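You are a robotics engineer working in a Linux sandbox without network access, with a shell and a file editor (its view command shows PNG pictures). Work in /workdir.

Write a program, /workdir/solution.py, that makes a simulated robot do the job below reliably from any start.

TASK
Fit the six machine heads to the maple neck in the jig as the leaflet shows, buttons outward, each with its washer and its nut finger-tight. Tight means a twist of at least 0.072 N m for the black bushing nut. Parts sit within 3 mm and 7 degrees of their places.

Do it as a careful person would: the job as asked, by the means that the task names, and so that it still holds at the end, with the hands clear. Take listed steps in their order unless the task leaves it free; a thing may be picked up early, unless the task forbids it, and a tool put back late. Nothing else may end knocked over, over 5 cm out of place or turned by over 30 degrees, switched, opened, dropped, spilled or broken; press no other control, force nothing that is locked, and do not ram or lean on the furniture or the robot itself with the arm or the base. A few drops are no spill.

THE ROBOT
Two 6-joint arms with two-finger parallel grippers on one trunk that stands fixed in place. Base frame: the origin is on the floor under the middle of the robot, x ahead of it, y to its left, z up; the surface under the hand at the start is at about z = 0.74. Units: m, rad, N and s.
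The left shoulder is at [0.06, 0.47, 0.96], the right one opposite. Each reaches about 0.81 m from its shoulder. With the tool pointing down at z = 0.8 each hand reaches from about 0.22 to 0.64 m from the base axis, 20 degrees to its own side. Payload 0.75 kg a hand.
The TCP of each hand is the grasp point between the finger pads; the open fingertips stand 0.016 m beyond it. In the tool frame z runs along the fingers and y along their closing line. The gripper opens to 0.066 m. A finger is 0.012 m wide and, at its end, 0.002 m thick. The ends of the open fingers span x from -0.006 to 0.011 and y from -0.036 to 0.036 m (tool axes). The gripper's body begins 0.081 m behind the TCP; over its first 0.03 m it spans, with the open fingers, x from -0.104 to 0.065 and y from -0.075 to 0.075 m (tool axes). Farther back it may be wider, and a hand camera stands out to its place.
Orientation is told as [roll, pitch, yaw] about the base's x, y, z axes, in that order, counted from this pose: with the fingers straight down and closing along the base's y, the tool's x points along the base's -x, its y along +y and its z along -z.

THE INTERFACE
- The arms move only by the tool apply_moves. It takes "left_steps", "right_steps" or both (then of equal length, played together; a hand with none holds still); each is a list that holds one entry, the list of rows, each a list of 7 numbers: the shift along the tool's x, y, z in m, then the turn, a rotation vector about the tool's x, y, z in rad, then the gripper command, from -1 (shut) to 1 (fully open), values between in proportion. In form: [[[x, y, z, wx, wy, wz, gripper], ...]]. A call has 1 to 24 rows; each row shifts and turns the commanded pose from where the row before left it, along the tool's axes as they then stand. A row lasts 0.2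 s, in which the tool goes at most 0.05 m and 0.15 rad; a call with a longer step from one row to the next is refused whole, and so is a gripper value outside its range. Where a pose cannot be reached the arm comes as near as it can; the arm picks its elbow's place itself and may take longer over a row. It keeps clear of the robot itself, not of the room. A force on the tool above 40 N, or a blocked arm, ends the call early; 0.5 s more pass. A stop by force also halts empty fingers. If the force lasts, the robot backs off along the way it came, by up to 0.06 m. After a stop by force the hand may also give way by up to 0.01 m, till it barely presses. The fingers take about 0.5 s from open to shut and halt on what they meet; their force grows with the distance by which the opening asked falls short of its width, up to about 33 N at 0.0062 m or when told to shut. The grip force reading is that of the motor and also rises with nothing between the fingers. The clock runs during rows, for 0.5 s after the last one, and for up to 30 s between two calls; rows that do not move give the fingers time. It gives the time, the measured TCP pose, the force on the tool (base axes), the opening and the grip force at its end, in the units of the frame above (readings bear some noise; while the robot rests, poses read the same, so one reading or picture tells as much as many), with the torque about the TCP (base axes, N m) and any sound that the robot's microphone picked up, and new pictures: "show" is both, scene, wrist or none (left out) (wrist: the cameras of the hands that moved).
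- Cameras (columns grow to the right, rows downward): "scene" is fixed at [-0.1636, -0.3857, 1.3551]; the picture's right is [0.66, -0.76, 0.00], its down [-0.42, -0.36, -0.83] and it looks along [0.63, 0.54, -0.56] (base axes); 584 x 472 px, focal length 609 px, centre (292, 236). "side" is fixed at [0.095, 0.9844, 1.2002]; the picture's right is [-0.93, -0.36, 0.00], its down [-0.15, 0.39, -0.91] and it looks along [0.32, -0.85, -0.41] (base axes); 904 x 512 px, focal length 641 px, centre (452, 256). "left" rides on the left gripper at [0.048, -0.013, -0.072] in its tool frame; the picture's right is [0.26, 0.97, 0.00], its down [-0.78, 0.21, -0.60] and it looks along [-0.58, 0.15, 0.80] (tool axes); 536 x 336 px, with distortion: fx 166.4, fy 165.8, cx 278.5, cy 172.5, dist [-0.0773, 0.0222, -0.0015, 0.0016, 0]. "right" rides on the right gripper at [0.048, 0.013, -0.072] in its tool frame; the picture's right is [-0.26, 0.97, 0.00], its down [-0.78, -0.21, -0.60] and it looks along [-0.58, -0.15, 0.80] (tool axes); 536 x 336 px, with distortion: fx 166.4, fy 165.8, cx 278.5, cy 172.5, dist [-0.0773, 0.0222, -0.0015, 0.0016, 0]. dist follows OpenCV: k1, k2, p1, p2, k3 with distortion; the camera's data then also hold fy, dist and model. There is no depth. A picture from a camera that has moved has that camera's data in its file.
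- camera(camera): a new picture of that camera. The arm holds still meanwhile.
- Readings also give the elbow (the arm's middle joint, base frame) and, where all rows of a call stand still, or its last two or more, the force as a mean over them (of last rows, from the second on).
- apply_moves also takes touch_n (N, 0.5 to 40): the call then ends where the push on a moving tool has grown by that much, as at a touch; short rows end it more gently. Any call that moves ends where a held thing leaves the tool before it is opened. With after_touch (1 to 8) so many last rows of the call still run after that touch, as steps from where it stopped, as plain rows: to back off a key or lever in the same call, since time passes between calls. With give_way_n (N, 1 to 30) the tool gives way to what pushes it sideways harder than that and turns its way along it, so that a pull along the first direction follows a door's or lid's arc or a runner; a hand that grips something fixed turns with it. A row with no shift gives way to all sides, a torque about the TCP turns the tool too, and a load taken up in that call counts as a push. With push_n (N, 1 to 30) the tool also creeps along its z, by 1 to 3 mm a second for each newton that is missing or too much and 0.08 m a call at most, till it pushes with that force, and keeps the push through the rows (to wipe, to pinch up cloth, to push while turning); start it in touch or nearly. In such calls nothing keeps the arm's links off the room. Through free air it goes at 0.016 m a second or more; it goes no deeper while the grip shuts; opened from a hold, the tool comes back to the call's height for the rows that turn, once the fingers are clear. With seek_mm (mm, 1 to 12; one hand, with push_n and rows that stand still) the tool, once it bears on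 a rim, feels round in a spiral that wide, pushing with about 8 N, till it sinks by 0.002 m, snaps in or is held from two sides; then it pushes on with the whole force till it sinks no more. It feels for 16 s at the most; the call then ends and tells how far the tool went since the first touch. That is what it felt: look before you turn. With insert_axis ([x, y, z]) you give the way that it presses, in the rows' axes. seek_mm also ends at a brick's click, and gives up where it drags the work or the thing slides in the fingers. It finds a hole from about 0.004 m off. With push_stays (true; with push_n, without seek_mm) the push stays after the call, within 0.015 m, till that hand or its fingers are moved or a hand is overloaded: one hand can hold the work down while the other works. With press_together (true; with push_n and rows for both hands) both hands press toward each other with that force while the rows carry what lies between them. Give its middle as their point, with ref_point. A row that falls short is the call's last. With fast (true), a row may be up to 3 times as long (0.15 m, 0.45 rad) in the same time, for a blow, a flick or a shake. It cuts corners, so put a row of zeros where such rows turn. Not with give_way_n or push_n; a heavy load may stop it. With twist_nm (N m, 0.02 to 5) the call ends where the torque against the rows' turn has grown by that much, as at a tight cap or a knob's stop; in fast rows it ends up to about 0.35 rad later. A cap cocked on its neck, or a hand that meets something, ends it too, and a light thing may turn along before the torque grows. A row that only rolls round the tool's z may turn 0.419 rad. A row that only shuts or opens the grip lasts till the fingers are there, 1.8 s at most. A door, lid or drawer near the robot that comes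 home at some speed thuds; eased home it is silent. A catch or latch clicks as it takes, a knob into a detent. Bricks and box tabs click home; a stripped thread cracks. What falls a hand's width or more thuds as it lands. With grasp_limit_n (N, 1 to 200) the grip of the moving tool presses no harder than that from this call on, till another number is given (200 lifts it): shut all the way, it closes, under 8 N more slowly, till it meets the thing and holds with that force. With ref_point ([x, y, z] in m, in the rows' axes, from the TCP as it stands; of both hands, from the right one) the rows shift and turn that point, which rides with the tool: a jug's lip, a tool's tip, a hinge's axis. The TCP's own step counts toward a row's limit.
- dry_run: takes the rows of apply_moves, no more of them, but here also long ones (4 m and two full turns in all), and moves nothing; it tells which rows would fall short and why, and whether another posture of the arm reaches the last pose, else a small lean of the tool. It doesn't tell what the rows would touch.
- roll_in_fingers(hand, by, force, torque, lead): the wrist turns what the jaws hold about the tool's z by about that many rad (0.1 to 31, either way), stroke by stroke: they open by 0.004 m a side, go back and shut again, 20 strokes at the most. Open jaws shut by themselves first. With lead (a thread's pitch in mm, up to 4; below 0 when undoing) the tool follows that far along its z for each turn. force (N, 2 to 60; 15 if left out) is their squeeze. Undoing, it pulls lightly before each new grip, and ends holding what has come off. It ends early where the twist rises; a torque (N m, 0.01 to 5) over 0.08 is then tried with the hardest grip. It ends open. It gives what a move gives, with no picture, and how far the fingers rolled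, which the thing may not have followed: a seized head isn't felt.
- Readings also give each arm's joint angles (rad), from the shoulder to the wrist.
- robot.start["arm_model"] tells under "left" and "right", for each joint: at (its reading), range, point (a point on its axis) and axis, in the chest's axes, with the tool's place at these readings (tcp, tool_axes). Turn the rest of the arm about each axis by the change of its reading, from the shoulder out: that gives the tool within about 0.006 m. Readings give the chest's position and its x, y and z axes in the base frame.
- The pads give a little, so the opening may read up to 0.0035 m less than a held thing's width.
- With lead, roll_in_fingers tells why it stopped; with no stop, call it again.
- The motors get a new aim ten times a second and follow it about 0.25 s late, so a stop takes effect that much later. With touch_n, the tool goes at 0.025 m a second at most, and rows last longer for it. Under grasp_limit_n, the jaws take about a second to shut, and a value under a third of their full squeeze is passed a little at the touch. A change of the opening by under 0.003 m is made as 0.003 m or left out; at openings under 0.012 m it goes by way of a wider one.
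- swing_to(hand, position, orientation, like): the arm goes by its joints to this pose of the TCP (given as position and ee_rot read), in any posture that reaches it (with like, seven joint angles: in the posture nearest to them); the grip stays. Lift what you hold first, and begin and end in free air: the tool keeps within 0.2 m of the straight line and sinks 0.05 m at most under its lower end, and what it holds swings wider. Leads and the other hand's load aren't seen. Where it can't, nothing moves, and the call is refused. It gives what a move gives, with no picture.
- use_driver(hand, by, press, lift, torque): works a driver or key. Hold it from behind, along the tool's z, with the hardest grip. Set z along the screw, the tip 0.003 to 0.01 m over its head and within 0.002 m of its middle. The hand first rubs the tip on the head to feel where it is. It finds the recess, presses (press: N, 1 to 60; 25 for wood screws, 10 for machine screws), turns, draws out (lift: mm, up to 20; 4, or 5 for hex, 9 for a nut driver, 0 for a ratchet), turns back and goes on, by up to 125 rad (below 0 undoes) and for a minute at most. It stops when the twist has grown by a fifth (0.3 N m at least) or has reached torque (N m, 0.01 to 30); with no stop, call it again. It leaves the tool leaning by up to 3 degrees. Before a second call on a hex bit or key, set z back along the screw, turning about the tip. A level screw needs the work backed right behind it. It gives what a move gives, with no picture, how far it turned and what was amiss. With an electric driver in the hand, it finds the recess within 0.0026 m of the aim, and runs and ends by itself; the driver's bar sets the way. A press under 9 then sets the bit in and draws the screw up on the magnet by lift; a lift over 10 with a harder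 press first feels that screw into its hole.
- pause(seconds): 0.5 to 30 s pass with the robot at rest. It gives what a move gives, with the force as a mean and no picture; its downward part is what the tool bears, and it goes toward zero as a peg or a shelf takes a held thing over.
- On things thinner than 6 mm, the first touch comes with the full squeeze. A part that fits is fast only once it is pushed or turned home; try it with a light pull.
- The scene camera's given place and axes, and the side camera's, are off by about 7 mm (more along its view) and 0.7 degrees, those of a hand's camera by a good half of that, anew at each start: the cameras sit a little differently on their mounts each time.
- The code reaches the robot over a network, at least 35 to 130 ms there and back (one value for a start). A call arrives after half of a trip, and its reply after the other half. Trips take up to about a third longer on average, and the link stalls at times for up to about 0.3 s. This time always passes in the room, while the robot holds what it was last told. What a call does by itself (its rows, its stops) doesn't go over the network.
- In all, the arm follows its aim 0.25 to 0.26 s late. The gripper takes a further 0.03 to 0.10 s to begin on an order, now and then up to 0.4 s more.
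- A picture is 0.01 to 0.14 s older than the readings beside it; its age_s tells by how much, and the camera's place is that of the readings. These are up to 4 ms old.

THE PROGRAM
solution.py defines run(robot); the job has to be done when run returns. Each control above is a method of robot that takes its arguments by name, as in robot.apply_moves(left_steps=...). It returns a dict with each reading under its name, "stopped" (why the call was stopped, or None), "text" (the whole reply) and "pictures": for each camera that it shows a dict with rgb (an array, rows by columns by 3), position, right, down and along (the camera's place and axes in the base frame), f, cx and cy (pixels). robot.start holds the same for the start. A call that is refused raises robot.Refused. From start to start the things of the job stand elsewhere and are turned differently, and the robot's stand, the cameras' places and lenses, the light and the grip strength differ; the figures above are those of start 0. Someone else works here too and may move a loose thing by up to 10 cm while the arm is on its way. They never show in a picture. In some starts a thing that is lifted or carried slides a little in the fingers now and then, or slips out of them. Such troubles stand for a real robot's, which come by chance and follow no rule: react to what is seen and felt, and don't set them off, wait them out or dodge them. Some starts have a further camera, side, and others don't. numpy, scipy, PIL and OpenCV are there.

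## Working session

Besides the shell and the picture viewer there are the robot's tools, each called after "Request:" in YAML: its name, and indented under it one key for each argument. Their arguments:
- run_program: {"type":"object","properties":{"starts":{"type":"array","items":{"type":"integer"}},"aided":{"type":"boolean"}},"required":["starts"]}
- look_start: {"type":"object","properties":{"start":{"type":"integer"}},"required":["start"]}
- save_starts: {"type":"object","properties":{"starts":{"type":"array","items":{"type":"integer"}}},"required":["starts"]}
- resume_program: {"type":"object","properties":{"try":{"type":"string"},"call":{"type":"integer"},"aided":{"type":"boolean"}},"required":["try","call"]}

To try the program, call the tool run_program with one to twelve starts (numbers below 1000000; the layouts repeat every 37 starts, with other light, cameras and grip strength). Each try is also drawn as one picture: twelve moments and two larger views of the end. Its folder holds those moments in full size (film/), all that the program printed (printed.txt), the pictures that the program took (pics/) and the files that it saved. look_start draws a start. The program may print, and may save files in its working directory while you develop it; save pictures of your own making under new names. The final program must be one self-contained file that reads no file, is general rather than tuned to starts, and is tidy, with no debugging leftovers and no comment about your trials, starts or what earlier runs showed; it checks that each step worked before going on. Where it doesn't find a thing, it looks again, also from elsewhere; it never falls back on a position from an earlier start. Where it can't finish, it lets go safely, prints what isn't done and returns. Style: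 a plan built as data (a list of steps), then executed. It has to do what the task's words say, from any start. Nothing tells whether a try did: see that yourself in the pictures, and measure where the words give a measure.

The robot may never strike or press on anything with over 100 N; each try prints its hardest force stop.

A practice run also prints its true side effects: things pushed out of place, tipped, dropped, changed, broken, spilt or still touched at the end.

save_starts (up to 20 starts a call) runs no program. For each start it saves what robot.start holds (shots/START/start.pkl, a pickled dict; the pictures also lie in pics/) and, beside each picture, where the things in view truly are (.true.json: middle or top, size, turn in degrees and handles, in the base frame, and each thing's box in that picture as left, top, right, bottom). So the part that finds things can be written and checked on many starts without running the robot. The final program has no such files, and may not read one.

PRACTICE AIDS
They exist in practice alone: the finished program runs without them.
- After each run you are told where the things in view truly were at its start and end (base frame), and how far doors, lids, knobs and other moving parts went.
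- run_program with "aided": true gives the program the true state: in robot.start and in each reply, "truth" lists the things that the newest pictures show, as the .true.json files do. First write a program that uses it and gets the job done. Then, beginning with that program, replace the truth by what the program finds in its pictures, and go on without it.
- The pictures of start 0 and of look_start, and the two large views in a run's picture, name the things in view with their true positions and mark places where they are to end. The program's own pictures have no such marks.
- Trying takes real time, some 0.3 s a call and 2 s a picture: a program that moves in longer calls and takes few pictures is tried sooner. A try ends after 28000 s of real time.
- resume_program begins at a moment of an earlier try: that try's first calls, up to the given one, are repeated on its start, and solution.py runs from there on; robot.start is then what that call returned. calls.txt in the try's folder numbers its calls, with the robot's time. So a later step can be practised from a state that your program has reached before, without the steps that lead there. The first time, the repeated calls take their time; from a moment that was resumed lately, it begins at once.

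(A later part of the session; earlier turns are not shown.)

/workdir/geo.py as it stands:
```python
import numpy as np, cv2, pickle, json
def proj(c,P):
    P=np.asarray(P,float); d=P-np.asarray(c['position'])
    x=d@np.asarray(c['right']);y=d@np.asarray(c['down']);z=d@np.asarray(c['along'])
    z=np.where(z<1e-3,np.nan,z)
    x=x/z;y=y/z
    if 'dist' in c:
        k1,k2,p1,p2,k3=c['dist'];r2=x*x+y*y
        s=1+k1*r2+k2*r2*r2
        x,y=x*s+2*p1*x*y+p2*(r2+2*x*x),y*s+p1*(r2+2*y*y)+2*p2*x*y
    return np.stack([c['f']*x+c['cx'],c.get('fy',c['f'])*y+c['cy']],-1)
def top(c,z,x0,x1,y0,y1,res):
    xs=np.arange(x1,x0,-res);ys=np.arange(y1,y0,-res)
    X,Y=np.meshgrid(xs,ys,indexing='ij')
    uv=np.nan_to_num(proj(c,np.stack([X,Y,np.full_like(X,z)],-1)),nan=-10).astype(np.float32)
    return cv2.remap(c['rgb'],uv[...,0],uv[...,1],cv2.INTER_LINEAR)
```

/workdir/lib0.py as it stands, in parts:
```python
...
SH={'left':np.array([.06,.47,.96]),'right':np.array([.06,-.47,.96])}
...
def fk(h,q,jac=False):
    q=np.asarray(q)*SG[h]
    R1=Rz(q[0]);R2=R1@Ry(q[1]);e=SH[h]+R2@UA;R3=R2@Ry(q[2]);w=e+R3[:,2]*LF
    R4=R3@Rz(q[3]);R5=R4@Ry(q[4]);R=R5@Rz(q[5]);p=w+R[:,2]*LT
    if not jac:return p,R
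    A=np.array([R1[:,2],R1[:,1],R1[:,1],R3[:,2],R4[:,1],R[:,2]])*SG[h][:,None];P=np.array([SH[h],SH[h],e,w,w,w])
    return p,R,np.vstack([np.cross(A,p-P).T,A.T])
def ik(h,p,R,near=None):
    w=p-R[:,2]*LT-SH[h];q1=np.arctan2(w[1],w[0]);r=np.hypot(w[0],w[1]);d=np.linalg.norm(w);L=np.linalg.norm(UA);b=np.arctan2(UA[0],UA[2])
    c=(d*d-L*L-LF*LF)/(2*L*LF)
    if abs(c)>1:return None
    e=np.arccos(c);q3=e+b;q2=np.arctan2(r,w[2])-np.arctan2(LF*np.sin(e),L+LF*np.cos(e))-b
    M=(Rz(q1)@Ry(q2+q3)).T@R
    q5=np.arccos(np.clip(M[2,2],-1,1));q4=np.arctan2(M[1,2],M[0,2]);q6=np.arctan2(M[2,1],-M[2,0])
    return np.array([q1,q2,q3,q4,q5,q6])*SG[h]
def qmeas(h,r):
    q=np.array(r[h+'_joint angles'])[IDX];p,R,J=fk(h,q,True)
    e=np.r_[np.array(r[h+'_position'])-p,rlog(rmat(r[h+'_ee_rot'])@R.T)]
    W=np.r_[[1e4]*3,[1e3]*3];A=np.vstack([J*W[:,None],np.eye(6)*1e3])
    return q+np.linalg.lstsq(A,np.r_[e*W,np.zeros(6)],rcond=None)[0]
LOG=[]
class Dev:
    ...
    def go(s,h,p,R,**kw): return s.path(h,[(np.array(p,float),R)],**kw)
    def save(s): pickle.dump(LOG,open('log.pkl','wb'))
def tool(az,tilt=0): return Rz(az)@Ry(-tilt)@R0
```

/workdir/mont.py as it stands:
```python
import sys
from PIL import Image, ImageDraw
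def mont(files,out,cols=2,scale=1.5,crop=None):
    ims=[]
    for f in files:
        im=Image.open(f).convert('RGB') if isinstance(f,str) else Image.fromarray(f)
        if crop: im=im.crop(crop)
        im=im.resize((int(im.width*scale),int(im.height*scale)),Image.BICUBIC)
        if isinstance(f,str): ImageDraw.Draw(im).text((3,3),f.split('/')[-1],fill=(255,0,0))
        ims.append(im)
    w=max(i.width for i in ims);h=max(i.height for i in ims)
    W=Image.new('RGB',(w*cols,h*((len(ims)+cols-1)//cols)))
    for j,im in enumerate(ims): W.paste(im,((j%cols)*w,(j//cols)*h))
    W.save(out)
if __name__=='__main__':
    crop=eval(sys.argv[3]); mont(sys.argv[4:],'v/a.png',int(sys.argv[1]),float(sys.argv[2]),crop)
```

```bash
cd /workdir; cat $(ls -d runs/* | tail -1)/printed.txt | tr -s ' '
```

```text
['geo.py', 't1.py', 'NOTES.md', 'shots', 'solution.py', 'kin.py', 'v', 'lib0.py', 'st.py', 't2.py', 'exp.py', 'mont.py', 'pics', 'start0', 'runs']
q0 [ 799.9 547.8 1382. 0. 1211.8 -0.1]
go 4.0 cmd [0. 0. 0. 0. 0. 0.] q [ 3.1 -7. 4.9 2.8 13.2 3.6] e [ -3.1 7. -4.9 -2.8 -13.2 -3.6] tau [-0.3 1. 3.2 -0.1 2.2 -0. ] 
pause 6.5 cmd [0. 0. 0. 0. 0. 0.] q [ 3.1 -3.8 1.4 2.8 11.3 2.6] e [ -3.1 3.8 -1.4 -2.8 -11.3 -2.6] tau [0.3 0.7 2.9 0.1 2. 0. ] 
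pause 9.1 cmd [0. 0. 0. 0. 0. 0.] q [ 2.9 -3.2 -0.2 2.7 10.8 2.5] e [ -2.9 3.2 0.2 -2.7 -10.8 -2.5] tau [0.3 0.8 2.7 0.2 1.9 0. ] 
pause 11.6 cmd [0. 0. 0. 0. 0. 0.] q [ 3.2 -3.2 -0.9 2.8 10.5 2.6] e [ -3.2 3.2 0.9 -2.8 -10.5 -2.6] tau [ 0.3 -0. 1.9 0.1 1.6 0. ] 
st 12.4 cmd [ 3. 7. -9. 3. 5. 3.] q [ 3.1 -3. -1.3 2.8 9.7 2.6] e [-0.1 10. -7.7 0.2 -4.7 0.4] tau [ 0. 0.3 2. 0. 1.6 -0. ] 
st 13.1 cmd [ 6. 14. -18. 6. 10. 6.] q [ 3.6 4.6 -9.1 6.7 9.3 1.7] e [ 2.4 9.4 -8.9 -0.7 0.7 4.3] tau [-0.3 0.6 3.4 -0.3 2.2 -0.1] 
st 13.9 cmd [ 9. 21. -27. 9. 15. 9.] q [ 9.7 9.9 -13.7 7.4 10.9 5.7] e [ -0.7 11.1 -13.3 1.6 4.1 3.3] tau [ 0. 0.8 3.4 -0.1 2.1 -0. ] 
st 14.7 cmd [ 12. 28. -36. 12. 20. 12.] q [ 9.3 17. -21.8 10.9 10.7 10.8] e [ 2.7 11. -14.2 1.1 9.3 1.2] tau [-0.4 0.9 3.3 -0.3 2. -0. ] 
st 15.4 cmd [ 15. 35. -45. 15. 25. 15.] q [ 11.4 30.7 -41.5 15.8 25. 13.2] e [ 3.6 4.3 -3.5 -0.8 -0. 1.8] tau [-0. 1.1 3.5 -0.2 2.1 -0.1] 
st 16.2 cmd [ 18. 42. -54. 18. 30. 18.] q [ 16.5 35.4 -44.8 15.6 25.2 17.3] e [ 1.5 6.6 -9.2 2.4 4.8 0.7] tau [-0.4 1.3 3.7 -0.3 2.2 -0.1] 
st 16.9 cmd [ 21. 49. -63. 21. 35. 21.] q [ 18.5 37.7 -48.7 19.7 25.2 17.5] e [ 2.5 11.3 -14.3 1.3 9.8 3.5] tau [ 0.5 0.7 3.2 0. 2. -0.1] 
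st 17.7 cmd [ 18. 42. -54. 18. 30. 18.] q [ 18.7 37.8 -49.1 19.8 25.9 17.7] e [-0.7 4.2 -4.9 -1.8 4.1 0.3] tau [ 0.3 0.7 2.4 -0. 1.4 -0.1] 
st 18.5 cmd [ 15. 35. -45. 15. 25. 15.] q [ 17.8 38. -49.5 20.5 27.4 17.1] e [-2.8 -3. 4.5 -5.5 -2.4 -2.1] tau [ 0.1 0.3 0.4 -0.1 0.1 -0. ] 
st 19.2 cmd [ 12. 28. -36. 12. 20. 12.] q [ 15.6 38. -46.7 19. 24.5 14.7] e [ -3.6 -10. 10.7 -7. -4.5 -2.7] tau [ 0.7 -1. -2.7 0.4 -1.5 0.1] 
st 20.0 cmd [ 9. 21. -27. 9. 15. 9.] q [ 12.6 37.8 -41.3 19.3 22.6 12.6] e [ -3.6 -16.8 14.3 -10.3 -7.6 -3.6] tau [-0.3 -0.3 -2.7 0. -1.8 0. ] 
st 20.8 cmd [ 6. 14. -18. 6. 10. 6.] q [ 9. 37.1 -32.7 10.2 17.7 9.4] e [ -3. -23.1 14.7 -4.2 -7.7 -3.4] tau [-0.5 -0.3 -3.4 -0.1 -2.3 0. ] 
st 21.6 cmd [ 3. 7. -9. 3. 5. 3.] q [ 6.2 36.2 -27.5 9.4 16.9 7.1] e [ -3.2 -29.2 18.5 -6.4 -11.9 -4.1] tau [ 0. -0.7 -4. 0.1 -2.7 0.1] 
st 22.3 cmd [0. 0. 0. 0. 0. 0.] q [ 4.2 27.3 -14.9 7.6 9.3 6.3] e [ -4.2 -27.3 14.9 -7.6 -9.3 -6.3] tau [ 0.2 0.1 -3.5 0.2 -2.6 0. ] 
st 23.1 cmd [-3. -7. 9. -3. -5. -3.] q [-0.3 17.4 -1.4 5.2 0.5 -5. ] e [ -2.7 -24.4 10.4 -8.2 -5.5 2. ] tau [-0.3 0.1 -3.5 0. -2.5 0.1] 
st 23.9 cmd [ -6. -14. 18. -6. -10. -6.] q [-3.8 14.7 0.5 5.2 -0.9 -8.8] e [ -2.2 -28.7 17.5 -11.2 -9.1 2.8] tau [ 0. -0.4 -3.8 0.1 -2.7 0. ] 
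st 24.6 cmd [ -9. -21. 27. -9. -15. -9.] q [ -8.9 4. 14.5 3.2 -8.8 -11.5] e [ -0.1 -25. 12.5 -12.2 -6.2 2.5] tau [-0.3 -0.4 -3.8 0. -2.6 0. ] 
st 25.5 cmd [-12. -28. 36. -12. -20. -12.] q [ -9.2 -4.4 24.9 -7.3 -15.3 -11.7] e [ -2.8 -23.6 11.1 -4.7 -4.7 -0.3] tau [ 0.1 0.5 -2. 0.1 -1.9 0. ] 
st 26.2 cmd [-15. -35. 45. -15. -25. -15.] q [-13.4 -6.4 24.9 -7.1 -15.3 -13.3] e [ -1.6 -28.6 20.1 -7.9 -9.7 -1.7] tau [-0.2 0.3 -3. -0. -2.6 0. ] 
st 27.0 cmd [-18. -42. 54. -18. -30. -18.] q [-17.6 -19.4 41.5 -8.9 -23.5 -16.1] e [ -0.4 -22.6 12.5 -9.1 -6.5 -1.9] tau [ 0.2 0. -3.6 0.1 -2.5 0. ] 
st 27.8 cmd [-21. -49. 63. -21. -35. -21.] q [-19.5 -24.1 49.6 -9.3 -26.5 -18.9] e [ -1.5 -24.9 13.4 -11.7 -8.5 -2.1] tau [-0.1 0. -3.4 0.1 -2.4 0. ] 
st 28.5 cmd [-18. -42. 54. -18. -30. -18.] q [-20.1 -24.7 50.4 -9.5 -26.9 -19.2] e [ 2.1 -17.3 3.6 -8.5 -3.1 1.2] tau [ 0.2 0.6 -1.3 0.1 -1.1 0. ] 
st 29.3 cmd [-15. -35. 45. -15. -25. -15.] q [-16.1 -24.3 49. -9.3 -26.3 -15.7] e [ 1.1 -10.7 -4. -5.7 1.3 0.7] tau [-0.2 1.5 0.8 -0. -0.1 0. ] 
st 30.1 cmd [-12. -28. 36. -12. -20. -12.] q [-13.3 -24.5 37.1 -9.2 -14.6 -11.4] e [ 1.3 -3.5 -1.1 -2.8 -5.4 -0.6] tau [0.4 1.2 2.1 0.3 1. 0.1] 
st 30.8 cmd [ -9. -21. 27. -9. -15. -9.] q [-13. -24.2 32.2 -4.8 -13.2 -11. ] e [ 4. 3.2 -5.2 -4.2 -1.8 2. ] tau [ 0.1 0.9 2.7 -0. 1.5 -0. ] 
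st 31.6 cmd [ -6. -14. 18. -6. -10. -6.] q [ -8. -24.9 28.1 -5.2 -13.1 -9. ] e [ 2. 10.9 -10.1 -0.8 3.1 3. ] tau [-0.1 0.9 3.4 -0.1 2. -0. ] 
st 32.4 cmd [-3. -7. 9. -3. -5. -3.] q [ -6.3 -15.5 16. -1.7 -2.6 -5.8] e [ 3.3 8.5 -7. -1.3 -2.4 2.8] tau [-0.2 0.9 3.4 -0.2 2. -0. ] 
st 33.1 cmd [0. 0. 0. 0. 0. 0.] q [-2.3 -5.2 5.8 -1.1 -0.7 -6.9] e [ 2.3 5.2 -5.8 1.1 0.7 6.9] tau [-0.3 0.9 3.5 -0.2 2.2 -0. ] 
pause 38.7 cmd [0. 0. 0. 0. 0. 0.] q [-1.5 -3.5 1.8 -0.4 0.7 -5.6] e [ 1.5 3.5 -1.8 0.4 -0.7 5.6] tau [ 0.2 1. 2.8 0. 1.7 -0. ] 
pause 44.2 cmd [0. 0. 0. 0. 0. 0.] q [-1. -2.4 -0.1 -0.2 1. -5.4] e [ 1. 2.4 0.1 0.2 -1. 5.4] tau [-0. 0.1 1.4 -0.1 1. -0.1] 
dither 48.3 cmd [0. 0. 0. 0. 0. 0.] q [ 1. 13.2 -8. 2.3 9.4 -1.3] e [ -1. -13.2 8. -2.3 -9.4 1.3] tau [0.3 0.8 0.7 0.1 0. 0. ] 
dither 52.5 cmd [0. 0. 0. 0. 0. 0.] q [-0.1 5.5 -2.8 6.3 5.4 -3.1] e [ 0.1 -5.5 2.8 -6.3 -5.4 3.1] tau [-0.1 -0.3 -1. 0. -0.5 0. ] 
q0 [752.8 835.7 927. -1.5 928.9 3.5]
go 53.8 cmd [0. 0. 0. 0. 0. 0.] q [ 2.2 -3.1 2.8 4.7 16.8 -1.6] e [ -2.2 3.1 -2.8 -4.7 -16.8 1.6] tau [-0.1 0.9 3.3 0. 2.7 0. ] 
pause 56.4 cmd [0. 0. 0. 0. 0. 0.] q [ 2.1 1.5 -6.9 5.1 16.3 -1.7] e [ -2.1 -1.5 6.9 -5.1 -16.3 1.7] tau [-0.4 0.8 2.9 -0.1 2.3 0. ] 
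pause 59.0 cmd [0. 0. 0. 0. 0. 0.] q [ 2.1 2.6 -8.9 4.7 16.2 -1.2] e [ -2.1 -2.6 8.9 -4.7 -16.2 1.2] tau [0. 0.8 2.9 0.1 2.3 0. ] 
pause 61.5 cmd [0. 0. 0. 0. 0. 0.] q [ 2.1 2.9 -9.6 4.7 15.8 -1.2] e [ -2.1 -2.9 9.6 -4.7 -15.8 1.2] tau [-0.1 0.8 2.3 -0. 1.8 0. ] 
st 62.3 cmd [ 3. 7. -9. 3. 5. 3.] q [ 2.2 5.1 -10.8 3.6 16.6 4. ] e [ 0.8 1.9 1.8 -0.6 -11.6 -1. ] tau [0.2 1. 3.3 0.1 2.6 0. ] 
st 63.0 cmd [ 6. 14. -18. 6. 10. 6.] q [ 4.6 11. -16.5 7.2 16.1 5.9] e [ 1.4 3. -1.5 -1.2 -6.1 0.1] tau [ 0.3 0.4 3.2 -0. 2.8 -0.1] 
st 63.9 cmd [ 9. 21. -27. 9. 15. 9.] q [ 7.6 19.9 -31.7 8.8 26. 8.8] e [ 1.4 1.1 4.7 0.2 -11. 0.2] tau [ 0.1 1.6 4.1 -0.1 3. -0.1] 
st 64.7 cmd [ 12. 28. -36. 12. 20. 12.] q [ 11.6 28.2 -39.7 8.6 27.1 12.7] e [ 0.4 -0.2 3.7 3.4 -7.1 -0.7] tau [ 0. 1.9 4.2 -0. 3.1 -0. ] 
st 65.4 cmd [ 15. 35. -45. 15. 25. 15.] q [ 12.8 37.1 -53.6 11.7 37.8 14.7] e [ 2.2 -2.1 8.6 3.3 -12.8 0.3] tau [ 0.6 1. 3.4 0. 2.6 -0. ] 
st 66.3 cmd [ 18. 42. -54. 18. 30. 18.] q [ 17.2 43.5 -61.9 14.2 43.1 18.1] e [ 0.8 -1.5 7.9 3.8 -13.1 -0.1] tau [-0.3 1.6 3.9 -0.2 2.9 -0.1] 
st 67.2 cmd [ 21. 49. -63. 21. 35. 21.] q [ 20.4 54.3 -76.5 20.5 50.7 20.7] e [ 0.6 -5.3 13.5 0.5 -15.7 0.3] tau [-0.3 1.2 3.5 -0.2 2.7 -0. ] 
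st 67.9 cmd [ 18. 42. -54. 18. 30. 18.] q [ 20.6 54. -76. 23.2 49.2 20.9] e [ -2.6 -12. 22. -5.2 -19.2 -2.9] tau [0.4 0. 0.3 0.2 0.3 0.1] 
st 69.1 cmd [ 15. 35. -45. 15. 25. 15.] q [ 18.4 53.2 -60.3 22.5 32.5 15.7] e [ -3.4 -18.2 15.3 -7.5 -7.5 -0.7] tau [-0.4 -1. -2.6 -0.1 -1.9 -0. ] 
st 69.9 cmd [ 12. 28. -36. 12. 20. 12.] q [ 17.3 52.9 -49.8 16.1 28.6 13.7] e [ -5.3 -24.9 13.8 -4.1 -8.6 -1.7] tau [ 0.2 -1.3 -3.9 0.2 -3. 0.1] 
st 70.6 cmd [ 9. 21. -27. 9. 15. 9.] q [ 13.6 51.9 -44.2 16. 28.8 12.5] e [ -4.6 -30.9 17.2 -7. -13.8 -3.5] tau [-0.1 -0.3 -3.9 0. -3.3 0. ] 
st 71.4 cmd [ 6. 14. -18. 6. 10. 6.] q [ 7.3 46.4 -32.6 15.9 20.3 4.2] e [ -1.3 -32.4 14.6 -9.9 -10.3 1.8] tau [ 0.4 -0.5 -4. 0.1 -3.4 0. ] 
st 72.2 cmd [ 3. 7. -9. 3. 5. 3.] q [ 7. 38.2 -21. 7.3 12.7 2.3] e [ -4. -31.2 12. -4.3 -7.7 0.7] tau [-0.2 1.3 -1.8 0. -2.1 0. ] 
st 72.9 cmd [0. 0. 0. 0. 0. 0.] q [ 2.6 34.2 -19.5 7.1 12.3 2.2] e [ -2.6 -34.2 19.5 -7.1 -12.3 -2.2] tau [ 0.4 0. -3.8 0.1 -3.4 0. ] 
st 73.7 cmd [-3. -7. 9. -3. -5. -3.] q [-2. 27.2 -9.2 6.9 11.4 -4.8] e [ -1. -34.2 18.2 -9.9 -16.4 1.8] tau [ 0.1 -0.8 -4.3 -0. -3.4 -0. ] 
st 74.5 cmd [ -6. -14. 18. -6. -10. -6.] q [ -4.4 16.7 5.1 6.4 2.8 -10.1] e [ -1.6 -30.7 12.9 -12.4 -12.8 4.1] tau [-0.2 -0.6 -4. -0.1 -3.2 -0. ] 
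st 75.2 cmd [ -9. -21. 27. -9. -15. -9.] q [ -4.6 10.7 14. -1.4 -4.6 -12. ] e [ -4.4 -31.7 13. -7.6 -10.4 3. ] tau [ 0.2 -0.6 -4. 0.2 -3.2 0.1] 
st 76.0 cmd [-12. -28. 36. -12. -20. -12.] q [ -8.7 4.3 16.8 -1.9 -4.1 -13.3] e [ -3.3 -32.3 19.2 -10.1 -15.9 1.3] tau [ 0.1 -0.6 -4. 0. -3.3 0. ] 
st 77.0 cmd [-15. -35. 45. -15. -25. -15.] q [ -9.7 -3.6 32.5 -7.5 -16.9 -15.7] e [ -5.3 -31.4 12.5 -7.5 -8.1 0.7] tau [ 0. -0.8 -4.4 0.1 -3.4 0.1] 
st 77.7 cmd [-18. -42. 54. -18. -30. -18.] q [-15.7 -6.3 34.6 -7.8 -16.5 -20.8] e [ -2.3 -35.7 19.4 -10.2 -13.5 2.8] tau [-0.3 -0.2 -3.6 -0.1 -3. 0. ] 
st 78.5 cmd [-21. -49. 63. -21. -35. -21.] q [-16.3 -15.7 48. -14.8 -25.7 -20.2] e [ -4.7 -33.3 15. -6.2 -9.3 -0.8] tau [-0. -0.3 -3.9 0.1 -3.1 0.1] 
st 79.3 cmd [-18. -42. 54. -18. -30. -18.] q [-16.9 -15.1 46.7 -7.3 -25.5 -24.3] e [ -1.1 -26.9 7.3 -10.7 -4.5 6.3] tau [-0.3 2.4 0.8 -0.2 -0.4 -0.1] 
st 80.0 cmd [-15. -35. 45. -15. -25. -15.] q [-16.8 -15.3 46.5 -7.3 -25.5 -24.3] e [ 1.8 -19.7 -1.5 -7.7 0.5 9.3] tau [-0.3 2. 1. -0.1 0. -0. ] 
st 80.8 cmd [-12. -28. 36. -12. -20. -12.] q [-16.7 -15.2 29. -3.4 -9.7 -22.7] e [ 4.7 -12.8 7. -8.6 -10.3 10.7] tau [ 0.2 1.4 2.8 -0.1 1.8 -0.1] 
st 81.5 cmd [ -9. -21. 27. -9. -15. -9.] q [-11.8 -15.4 25.4 -3.1 -10. -19.1] e [ 2.8 -5.6 1.6 -5.9 -5. 10.1] tau [-0. 1.8 3.4 0. 2.2 -0. ] 
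st 82.3 cmd [ -6. -14. 18. -6. -10. -6.] q [ -8.4 -15.1 21.8 -3.1 -7.8 -6.5] e [ 2.4 1.1 -3.8 -2.9 -2.2 0.5] tau [-0.6 1.6 3.5 -0.2 2.4 -0. ] 
st 83.1 cmd [-3. -7. 9. -3. -5. -3.] q [-7.2 -8.1 6.4 0.1 3.8 -5.5] e [ 4.2 1.1 2.6 -3.1 -8.8 2.5] tau [ 0. 1.5 3.9 -0.1 2.7 -0.1] 
st 83.9 cmd [0. 0. 0. 0. 0. 0.] q [-2.3 -1.8 2.2 0.1 4.2 -1.3] e [ 2.3 1.8 -2.2 -0.1 -4.2 1.3] tau [-0.5 1.8 4.1 -0.2 2.9 -0. ] 
pause 89.4 cmd [0. 0. 0. 0. 0. 0.] q [-0.9 -0.7 -2.5 -0.1 4.6 0.7] e [ 0.9 0.7 2.5 0.1 -4.6 -0.7] tau [-0.3 0.9 2.7 -0. 1.9 0. ] 
pause 95.0 cmd [0. 0. 0. 0. 0. 0.] q [-0.4 1. -5.4 -0.5 5.8 2.1] e [ 0.4 -1. 5.4 0.5 -5.8 -2.1] tau [-0.2 0.8 2. -0. 1.5 0. ] 
dither 99.1 cmd [0. 0. 0. 0. 0. 0.] q [ 2.7 10. 1.8 4.7 3.1 0.1] e [ -2.7 -10. -1.8 -4.7 -3.1 -0.1] tau [-0.4 2.1 3.1 0. 1.8 0.1] 
dither 103.2 cmd [0. 0. 0. 0. 0. 0.] q [-3. 12.2 0.9 9.2 0.5 -8.8] e [ 3. -12.2 -0.9 -9.2 -0.5 8.8] tau [ 0.2 -0.3 -1. 0.1 -0.6 0. ] 
```

```bash
cd /workdir; cat > exp.py <<'E'
def run(robot):
    d=Dev(robot)
    rng=np.random.default_rng(0)
    P=np.array([.16,.80,1.11]);az=np.arctan2(-.85,.32)
    d.go('left',[.36,.47,1.1],tool(0))
    d.go('left',[.3,.7,1.11],tool(0.4))
    for a,g in((az+np.pi/2,-1),(az+np.pi/2,1),(az+np.pi,1),(az+np.pi,-.5),(az+np.pi,-1)):
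        d.go('left',P,tool(a),g=g,still=4)
        LOG.append(('finger','left',None,robot.camera(camera='side')))
    d.go('left',[.3,.7,1.11],tool(0.4),g=1)
    d.go('left',[.36,.47,1.0],tool(0))
    J=np.array([.47,-.05,.755])
    for h in('right','left'):
        n=0
        while n<26:
            rad=np.arctan2(*(J-SH[h])[1::-1])
            a=rad+rng.uniform(-1.3,1.3);t=rng.uniform(-.1,.7)
            p=J+[rng.uniform(-.1,.03),rng.uniform(-.08,.08),rng.uniform(.07,.2)]
            R=tool(a,t);q=ik(h,p,R)
            if q is None or q[1]>1.18 or q[2]<.4: continue
            c=p+R@[.048,0,-.072];v=R.T@(J-c);v/=np.linalg.norm(v)
            if v@[-.2,0,.98]<.93: continue
            n+=1
            d.go(h,p,R,g=[1,1,.5,0,-.5,-1][n%6],still=4,show='wrist',tag='cal')
        if h=='right':
            R=tool(.8,.2);p=np.array([.45,-.06,.83]);d.go(h,p,R,g=1)
            u=np.array([.707,.707,0]);w=np.array([-.707,.707,0]);z=np.array([0,0,1.])
            for nm,v in(('tan',w*.0005),('rad',u*.0005),('z',-z*.001)):
                for k in list(range(1,13))+list(range(11,-13,-1))+list(range(-11,1)):
                    d.go(h,p+k*v,R,tag=nm,**({'show':'wrist'} if k%4==0 else {}))
            d.go(h,[.3,-.3,1.0],tool(0),g=1)
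    d.save()
E
cat lib0.py exp.py > solution.py
```

```text
(no output)
```

Request:
run_program:
  starts: [0]

```text
start 0: the program ran to its end; ended at 274 s after 212 calls; force stops 0; side effects: none; picture: runs/005_start0/film.png
truly, at the start (base frame, m): maple guitar neck middle [0.592, 0.18, 0.753], turned -90.0 degrees; black machine head middle [0.371, 0.18, 0.763], turned -167.0 degrees; steel washer middle [0.286, 0.175, 0.741], turned 82.0 degrees; black machine head middle [0.343, 0.553, 0.763], turned -58.0 degrees; steel washer middle [0.332, 0.098, 0.741], turned 90.0 degrees; black machine head middle [0.335, 0.483, 0.763], turned 79.0 degrees; steel washer middle [0.37, -0.048, 0.741], turned 105.0 degrees; black machine head middle [0.323, 0.3, 0.763], turned -69.0 degrees; steel washer middle [0.372, -0.113, 0.741], turned 55.0 degrees; black machine head middle [0.337, 0.412, 0.763], turned -165.0 degrees; steel washer middle [0.281, 0.013, 0.741], turned 95.0 degrees; black machine head middle [0.373, 0.043, 0.763], turned 131.0 degrees; steel washer middle [0.314, -0.106, 0.741], turned 92.0 degrees; black bushing nut middle [0.328, 0.155, 0.743], turned -115.0 degrees; black bushing nut middle [0.383, 0.237, 0.743], turned -56.0 degrees; black bushing nut middle [0.381, 0.106, 0.743], turned 37.0 degrees
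truly, at the end (base frame, m): maple guitar neck middle [0.592, 0.18, 0.753], turned -90.0 degrees; black machine head middle [0.371, 0.18, 0.763], turned -167.0 degrees; steel washer middle [0.286, 0.175, 0.741], turned 82.0 degrees; black machine head middle [0.343, 0.553, 0.763], turned -58.0 degrees; steel washer middle [0.332, 0.098, 0.741], turned 90.0 degrees; black machine head middle [0.335, 0.483, 0.763], turned 79.0 degrees; steel washer middle [0.37, -0.048, 0.741], turned 105.0 degrees; black machine head middle [0.323, 0.3, 0.763], turned -69.0 degrees; steel washer middle [0.372, -0.113, 0.741], turned 55.0 degrees; black machine head middle [0.337, 0.412, 0.763], turned -165.0 degrees; steel washer middle [0.281, 0.013, 0.741], turned 95.0 degrees; black machine head middle [0.373, 0.043, 0.763], turned 131.0 degrees; steel washer middle [0.314, -0.106, 0.741], turned 92.0 degrees; black bushing nut middle [0.328, 0.155, 0.743], turned -115.0 degrees; black bushing nut middle [0.383, 0.237, 0.743], turned -56.0 degrees; black bushing nut middle [0.381, 0.106, 0.743], turned 37.0 degrees
```

```bash
cd /workdir; cat > t2.py <<'E'
from lib0 import *
from mont import mont
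L=pickle.load(open('runs/005_start0/log.pkl','rb'))
print([ (k,type(v)) for k,v in [l for l in L if l[0]=='finger'][0][3].items()][:30])
mont([l[3]['pictures']['side']['rgb'] for l in L if l[0]=='finger'],'v/a.png',3,1.2,(200,0,700,400))
for nm,v in(('tan',[-.707,.707,0]),('rad',[.707,.707,0]),('z',[0,0,1])):
    E=[l for l in L if l[0]==nm];p=np.array([.45,-.06,.83])
    M=np.array([[-.707,.707,0],[.707,.707,0],[0,0,1]])
    print(nm,'cmd',np.array([(l[2][0]-p)@v for l in E])*1000)
    for j in range(3): print('  ',j,np.array([(np.array(l[3]['right_position'])-p)@M[j] for l in E])*1000)
E
python3 t2.py | tr -s ' '
```

```text
[('stopped', <class 'NoneType'>), ('text', <class 'str'>), ('taken', <class 'str'>), ('pictures', <class 'dict'>)]
tan cmd [ 0.5 1. 1.5 2. 2.5 3. 3.5 4. 4.5 5. 5.5 6. 5.5 5. 4.5 4. 3.5 3. 2.5 2. 1.5 1. 0.5 0. -0.5 -1. -1.5 -2. -2.5 -3. -3.5 -4. -4.5 -5. -5.5 -6. -5.5 -5. -4.5
 -4. -3.5 -3. -2.5 -2. -1.5 -1. -0.5 0. ]
 0 [ 2. 1.9 1.9 1.9 1.9 1.9 2. 2.1 3.3 3.5 3.7 3.7 3.8 3.7 3.7 3.7 3.7 3.8 3.9 3.9 3.5 1.8 1.7 1.2 0.7 0.3 0.1 -0.2 -0.3 -1.8 -1.9 -2.1 -2.3 -3.9 -4.1 -4.1 -4.2 -4.2 -4.2
 -4.2 -4.1 -4. -4. -3.5 -2.9 -2.8 -1.1 -1.1]
 1 [-0.8 -0.9 -0.9 -0.9 -1.3 -1.3 -1.4 -1.3 -1.8 -1.9 -1.8 -1.8 -1.8 -1.3 -1.5 -1.5 -1.5 -1.4 -1.5 -1.5 -1.5 -1.6 -1.6 -1.5 -1.6 -1.6 -1.3 -1.2 -1.1 -1.3 -1.3 -1.2 -1.2 -1.2 -1.3 -1.3 -1.3 -1.3 -1.3
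 -1.3 -1.1 -1.1 -1.1 -1.1 -1.1 -1.1 -1.1 -1.1]
 2 [-11.1 -11. -10.8 -10.7 -11.5 -11.4 -11.2 -11.1 -10.8 -10.8 -10.7 -10.5 -10.3 -10.1 -10.1 -10. -9.8 -9.6 -9.6 -9.5 -9.3 -9. -8.8 -8.7 -8.6 -8.4 -8.4 -8.3 -8.1 -8. -8. -7.9 -7.8
 -7.7 -7.6 -7.6 -7.5 -7.4 -7.3 -7.2 -7.2 -7.1 -7. -6.9 -6.8 -6.7 -6.6 -6.5]
rad cmd [ 0.5 1. 1.5 2. 2.5 3. 3.5 4. 4.5 5. 5.5 6. 5.5 5. 4.5 4. 3.5 3. 2.5 2. 1.5 1. 0.5 0. -0.5 -1. -1.5 -2. -2.5 -3. -3.5 -4. -4.5 -5. -5.5 -6. -5.5 -5. -4.5
 -4. -3.5 -3. -2.5 -2. -1.5 -1. -0.5 0. ]
 0 [-1.1 -1. -0.9 -0.9 -0.8 -0.8 -0.8 -0.6 -0.7 -0.7 -0.2 -0.1 -0.1 -0.1 -0.1 -0.4 -0.5 -0.4 -0.6 -0.6 -0.4 -0.5 -0.5 -0.5 -0.5 -0.6 -0.5 -0.5 -0.5 -0.5 -0.5 -0.6 -0.5 -0.5 -0.6 -0.6 -0.5 -0.4 -0.6
 -0.6 -0.6 -0.6 -0.6 -0.4 -0.3 -0.2 -0.2 -0.4]
 1 [-1.1 -1. -0.1 0.2 0.2 1.8 2. 3.3 3.8 4.2 5.2 5.5 5.5 5.6 5.5 5.1 5. 4.7 2.4 2.3 1.8 1.2 0.4 -1.2 -1.8 -2.7 -2.8 -2.8 -2.9 -3.9 -4. -5.7 -5.9 -6.6 -7.1 -7.6 -7.7 -7.6 -7.7
 -7.6 -7.6 -7.4 -6.2 -5.2 -3.1 -3. -2.9 -1.3]
 2 [ -6.4 -6.3 -5.1 -4.8 -4.4 -2.1 -2. -0.3 0.4 0.9 1.7 1.5 1.6 1.5 1.4 1. 0.9 0.3 -2.8 -2.8 -3.2 -4.4 -5.4 -7.4 -8.1 -9.1 -9. -9. -8.9 -10.1 -10.3 -11.6 -11.7
 -12.2 -11.4 -12.2 -12.1 -11.9 -11.7 -11.4 -10.7 -10.4 -9.2 -7.2 -5.1 -4.9 -4.7 -2.7]
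z cmd [ -1. -2. -3. -4. -5. -6. -7. -8. -9. -10. -11. -12. -11. -10. -9. -8. -7. -6. -5. -4. -3. -2. -1. 0. 1. 2. 3. 4. 5. 6. 7. 8. 9. 10. 11. 12. 11. 10. 9.
 8. 7. 6. 5. 4. 3. 2. 1. 0.]
 0 [-0.4 -0.4 -0.4 -0.4 -0.3 -0.3 -0.4 -0.4 -0.5 -0.3 -0.1 -0.1 -0.1 -0. -0.1 -0.1 -0.1 -0. -0. 0. 0.1 0.1 0. 0. -0.1 -0. 0.1 0.1 0. -0.1 -0. -0.1 -0.1 -0.1 0.1 0.1 0.1 0. 0.1
 -0. 0. 0.1 0.1 -0.1 -0.1 0.1 0.1 -0. ]
 1 [-1.2 -1.1 -1. -0.6 0.1 0.1 0.2 0.3 0.5 0.6 1.8 2.2 2.1 2. 1.7 1.4 0.5 -0.1 -0.1 -0.4 -0.6 -0.9 -1.7 -1.7 -1.9 -2.3 -2.9 -3.3 -3.4 -3.3 -3.7 -3.5 -3.5 -4. -4.4 -4.5 -4.3 -4.2 -3.9
 -3.7 -2.5 -2.2 -2.1 -1.6 -0.9 -0.5 -0.2 0.6]
 2 [-2.5 -2.5 -2.4 -2.3 -2.1 -2.2 -3. -3.9 -5. -6.1 -6.7 -6.8 -7. -7.2 -7.2 -7.4 -7.7 -7.8 -7.8 -7.8 -7.7 -7.7 -7.6 -7.5 -7.4 -7.3 -7.3 -7.1 -6. -5.7 -5.5 -5.3 -4.9 -4.8 -4.5 -3.1 -2.7 -2.4 -2.1
 -1.6 -1.3 -1.2 -1. -1. -0.8 -0.4 -0.3 -0.4]
```

View /workdir/v/a.png

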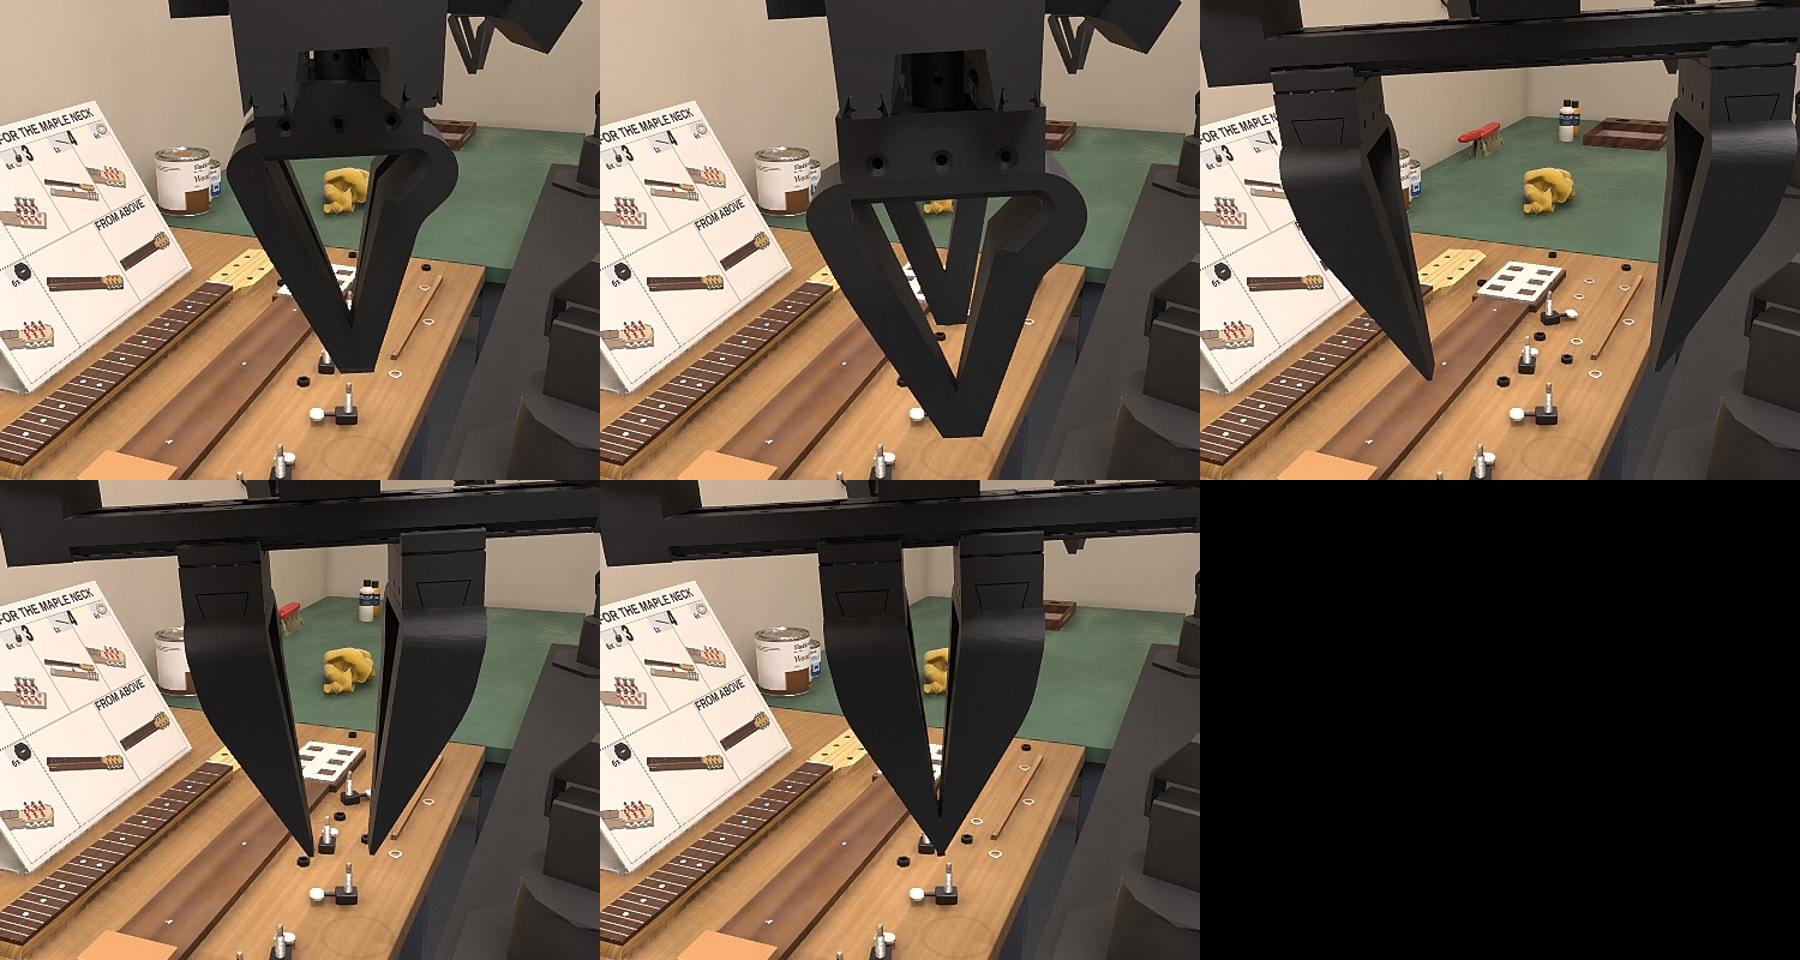

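```bash
cd /workdir; cat >> geo.py <<'E'
def rays(c,uv):
    uv=np.asarray(uv,float).reshape(-1,1,2)
    K=np.array([[c['f'],0,c['cx']],[0,c.get('fy',c['f']),c['cy']],[0,0,1]])
    n=cv2.undistortPointsIter(uv,K,np.array(c.get('dist',np.zeros(5))),None,None,(3,30,1e-9)).reshape(-1,2)
    return n[:,:1]*c['right']+n[:,1:]*c['down']+c['along']
def onplane(c,uv,z):
    r=rays(c,uv);return c['position']+r*((z-c['position'][2])/r[:,2:])
def campose(c):
    from scipy.spatial.transform import Rotation as Rot
    return np.array(c['position']),Rot.from_matrix(np.array([c['right'],c['down'],c['along']]).T).as_matrix()
def withpose(c,p,R):
    d=dict(c);d['position']=p;d['right'],d['down'],d['along']=R.T;return d
E
cat > t3.py <<'E'
from lib0 import *
from geo import *
from mont import mont
L=pickle.load(open('runs/005_start0/log.pkl','rb'))
C=[l for l in L if l[0]=='cal']
mont([top(l[3]['pictures'][l[1]],.757,.33,.63,-.2,.1,.001) for l in C[:12]+C[26:38]],'v/a.png',6,1)
for l in (C[0],C[5],C[30],C[35]):
    h=l[1];r=l[3];c=r['pictures'][h];p,R=fk(h,qmeas(h,r));cp,cR=campose(c)
    print(h,np.round(R.T@(cp-p)*1000,2).tolist(),np.round(R.T@cR,4).tolist(),c['age_s'])
E
python3 t3.py
```

```text
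right [47.52, 12.57, -72.07] [[-0.2573, -0.7762, -0.5756], [0.9663, -0.2064, -0.1536], [0.0005, -0.5958, 0.8031]] 0.017
right [47.65, 11.93, -72.44] [[-0.2566, -0.7758, -0.5765], [0.9665, -0.2055, -0.1537], [0.0008, -0.5966, 0.8025]] 0.043
left [48.37, -13.55, -72.57] [[0.2562, -0.7746, -0.5782], [0.9666, 0.2057, 0.1528], [0.0006, -0.5981, 0.8015]] 0.043
left [48.96, -13.32, -72.65] [[0.2561, -0.7752, -0.5775], [0.9666, 0.2059, 0.1524], [0.0008, -0.5972, 0.8021]] 0.039
```

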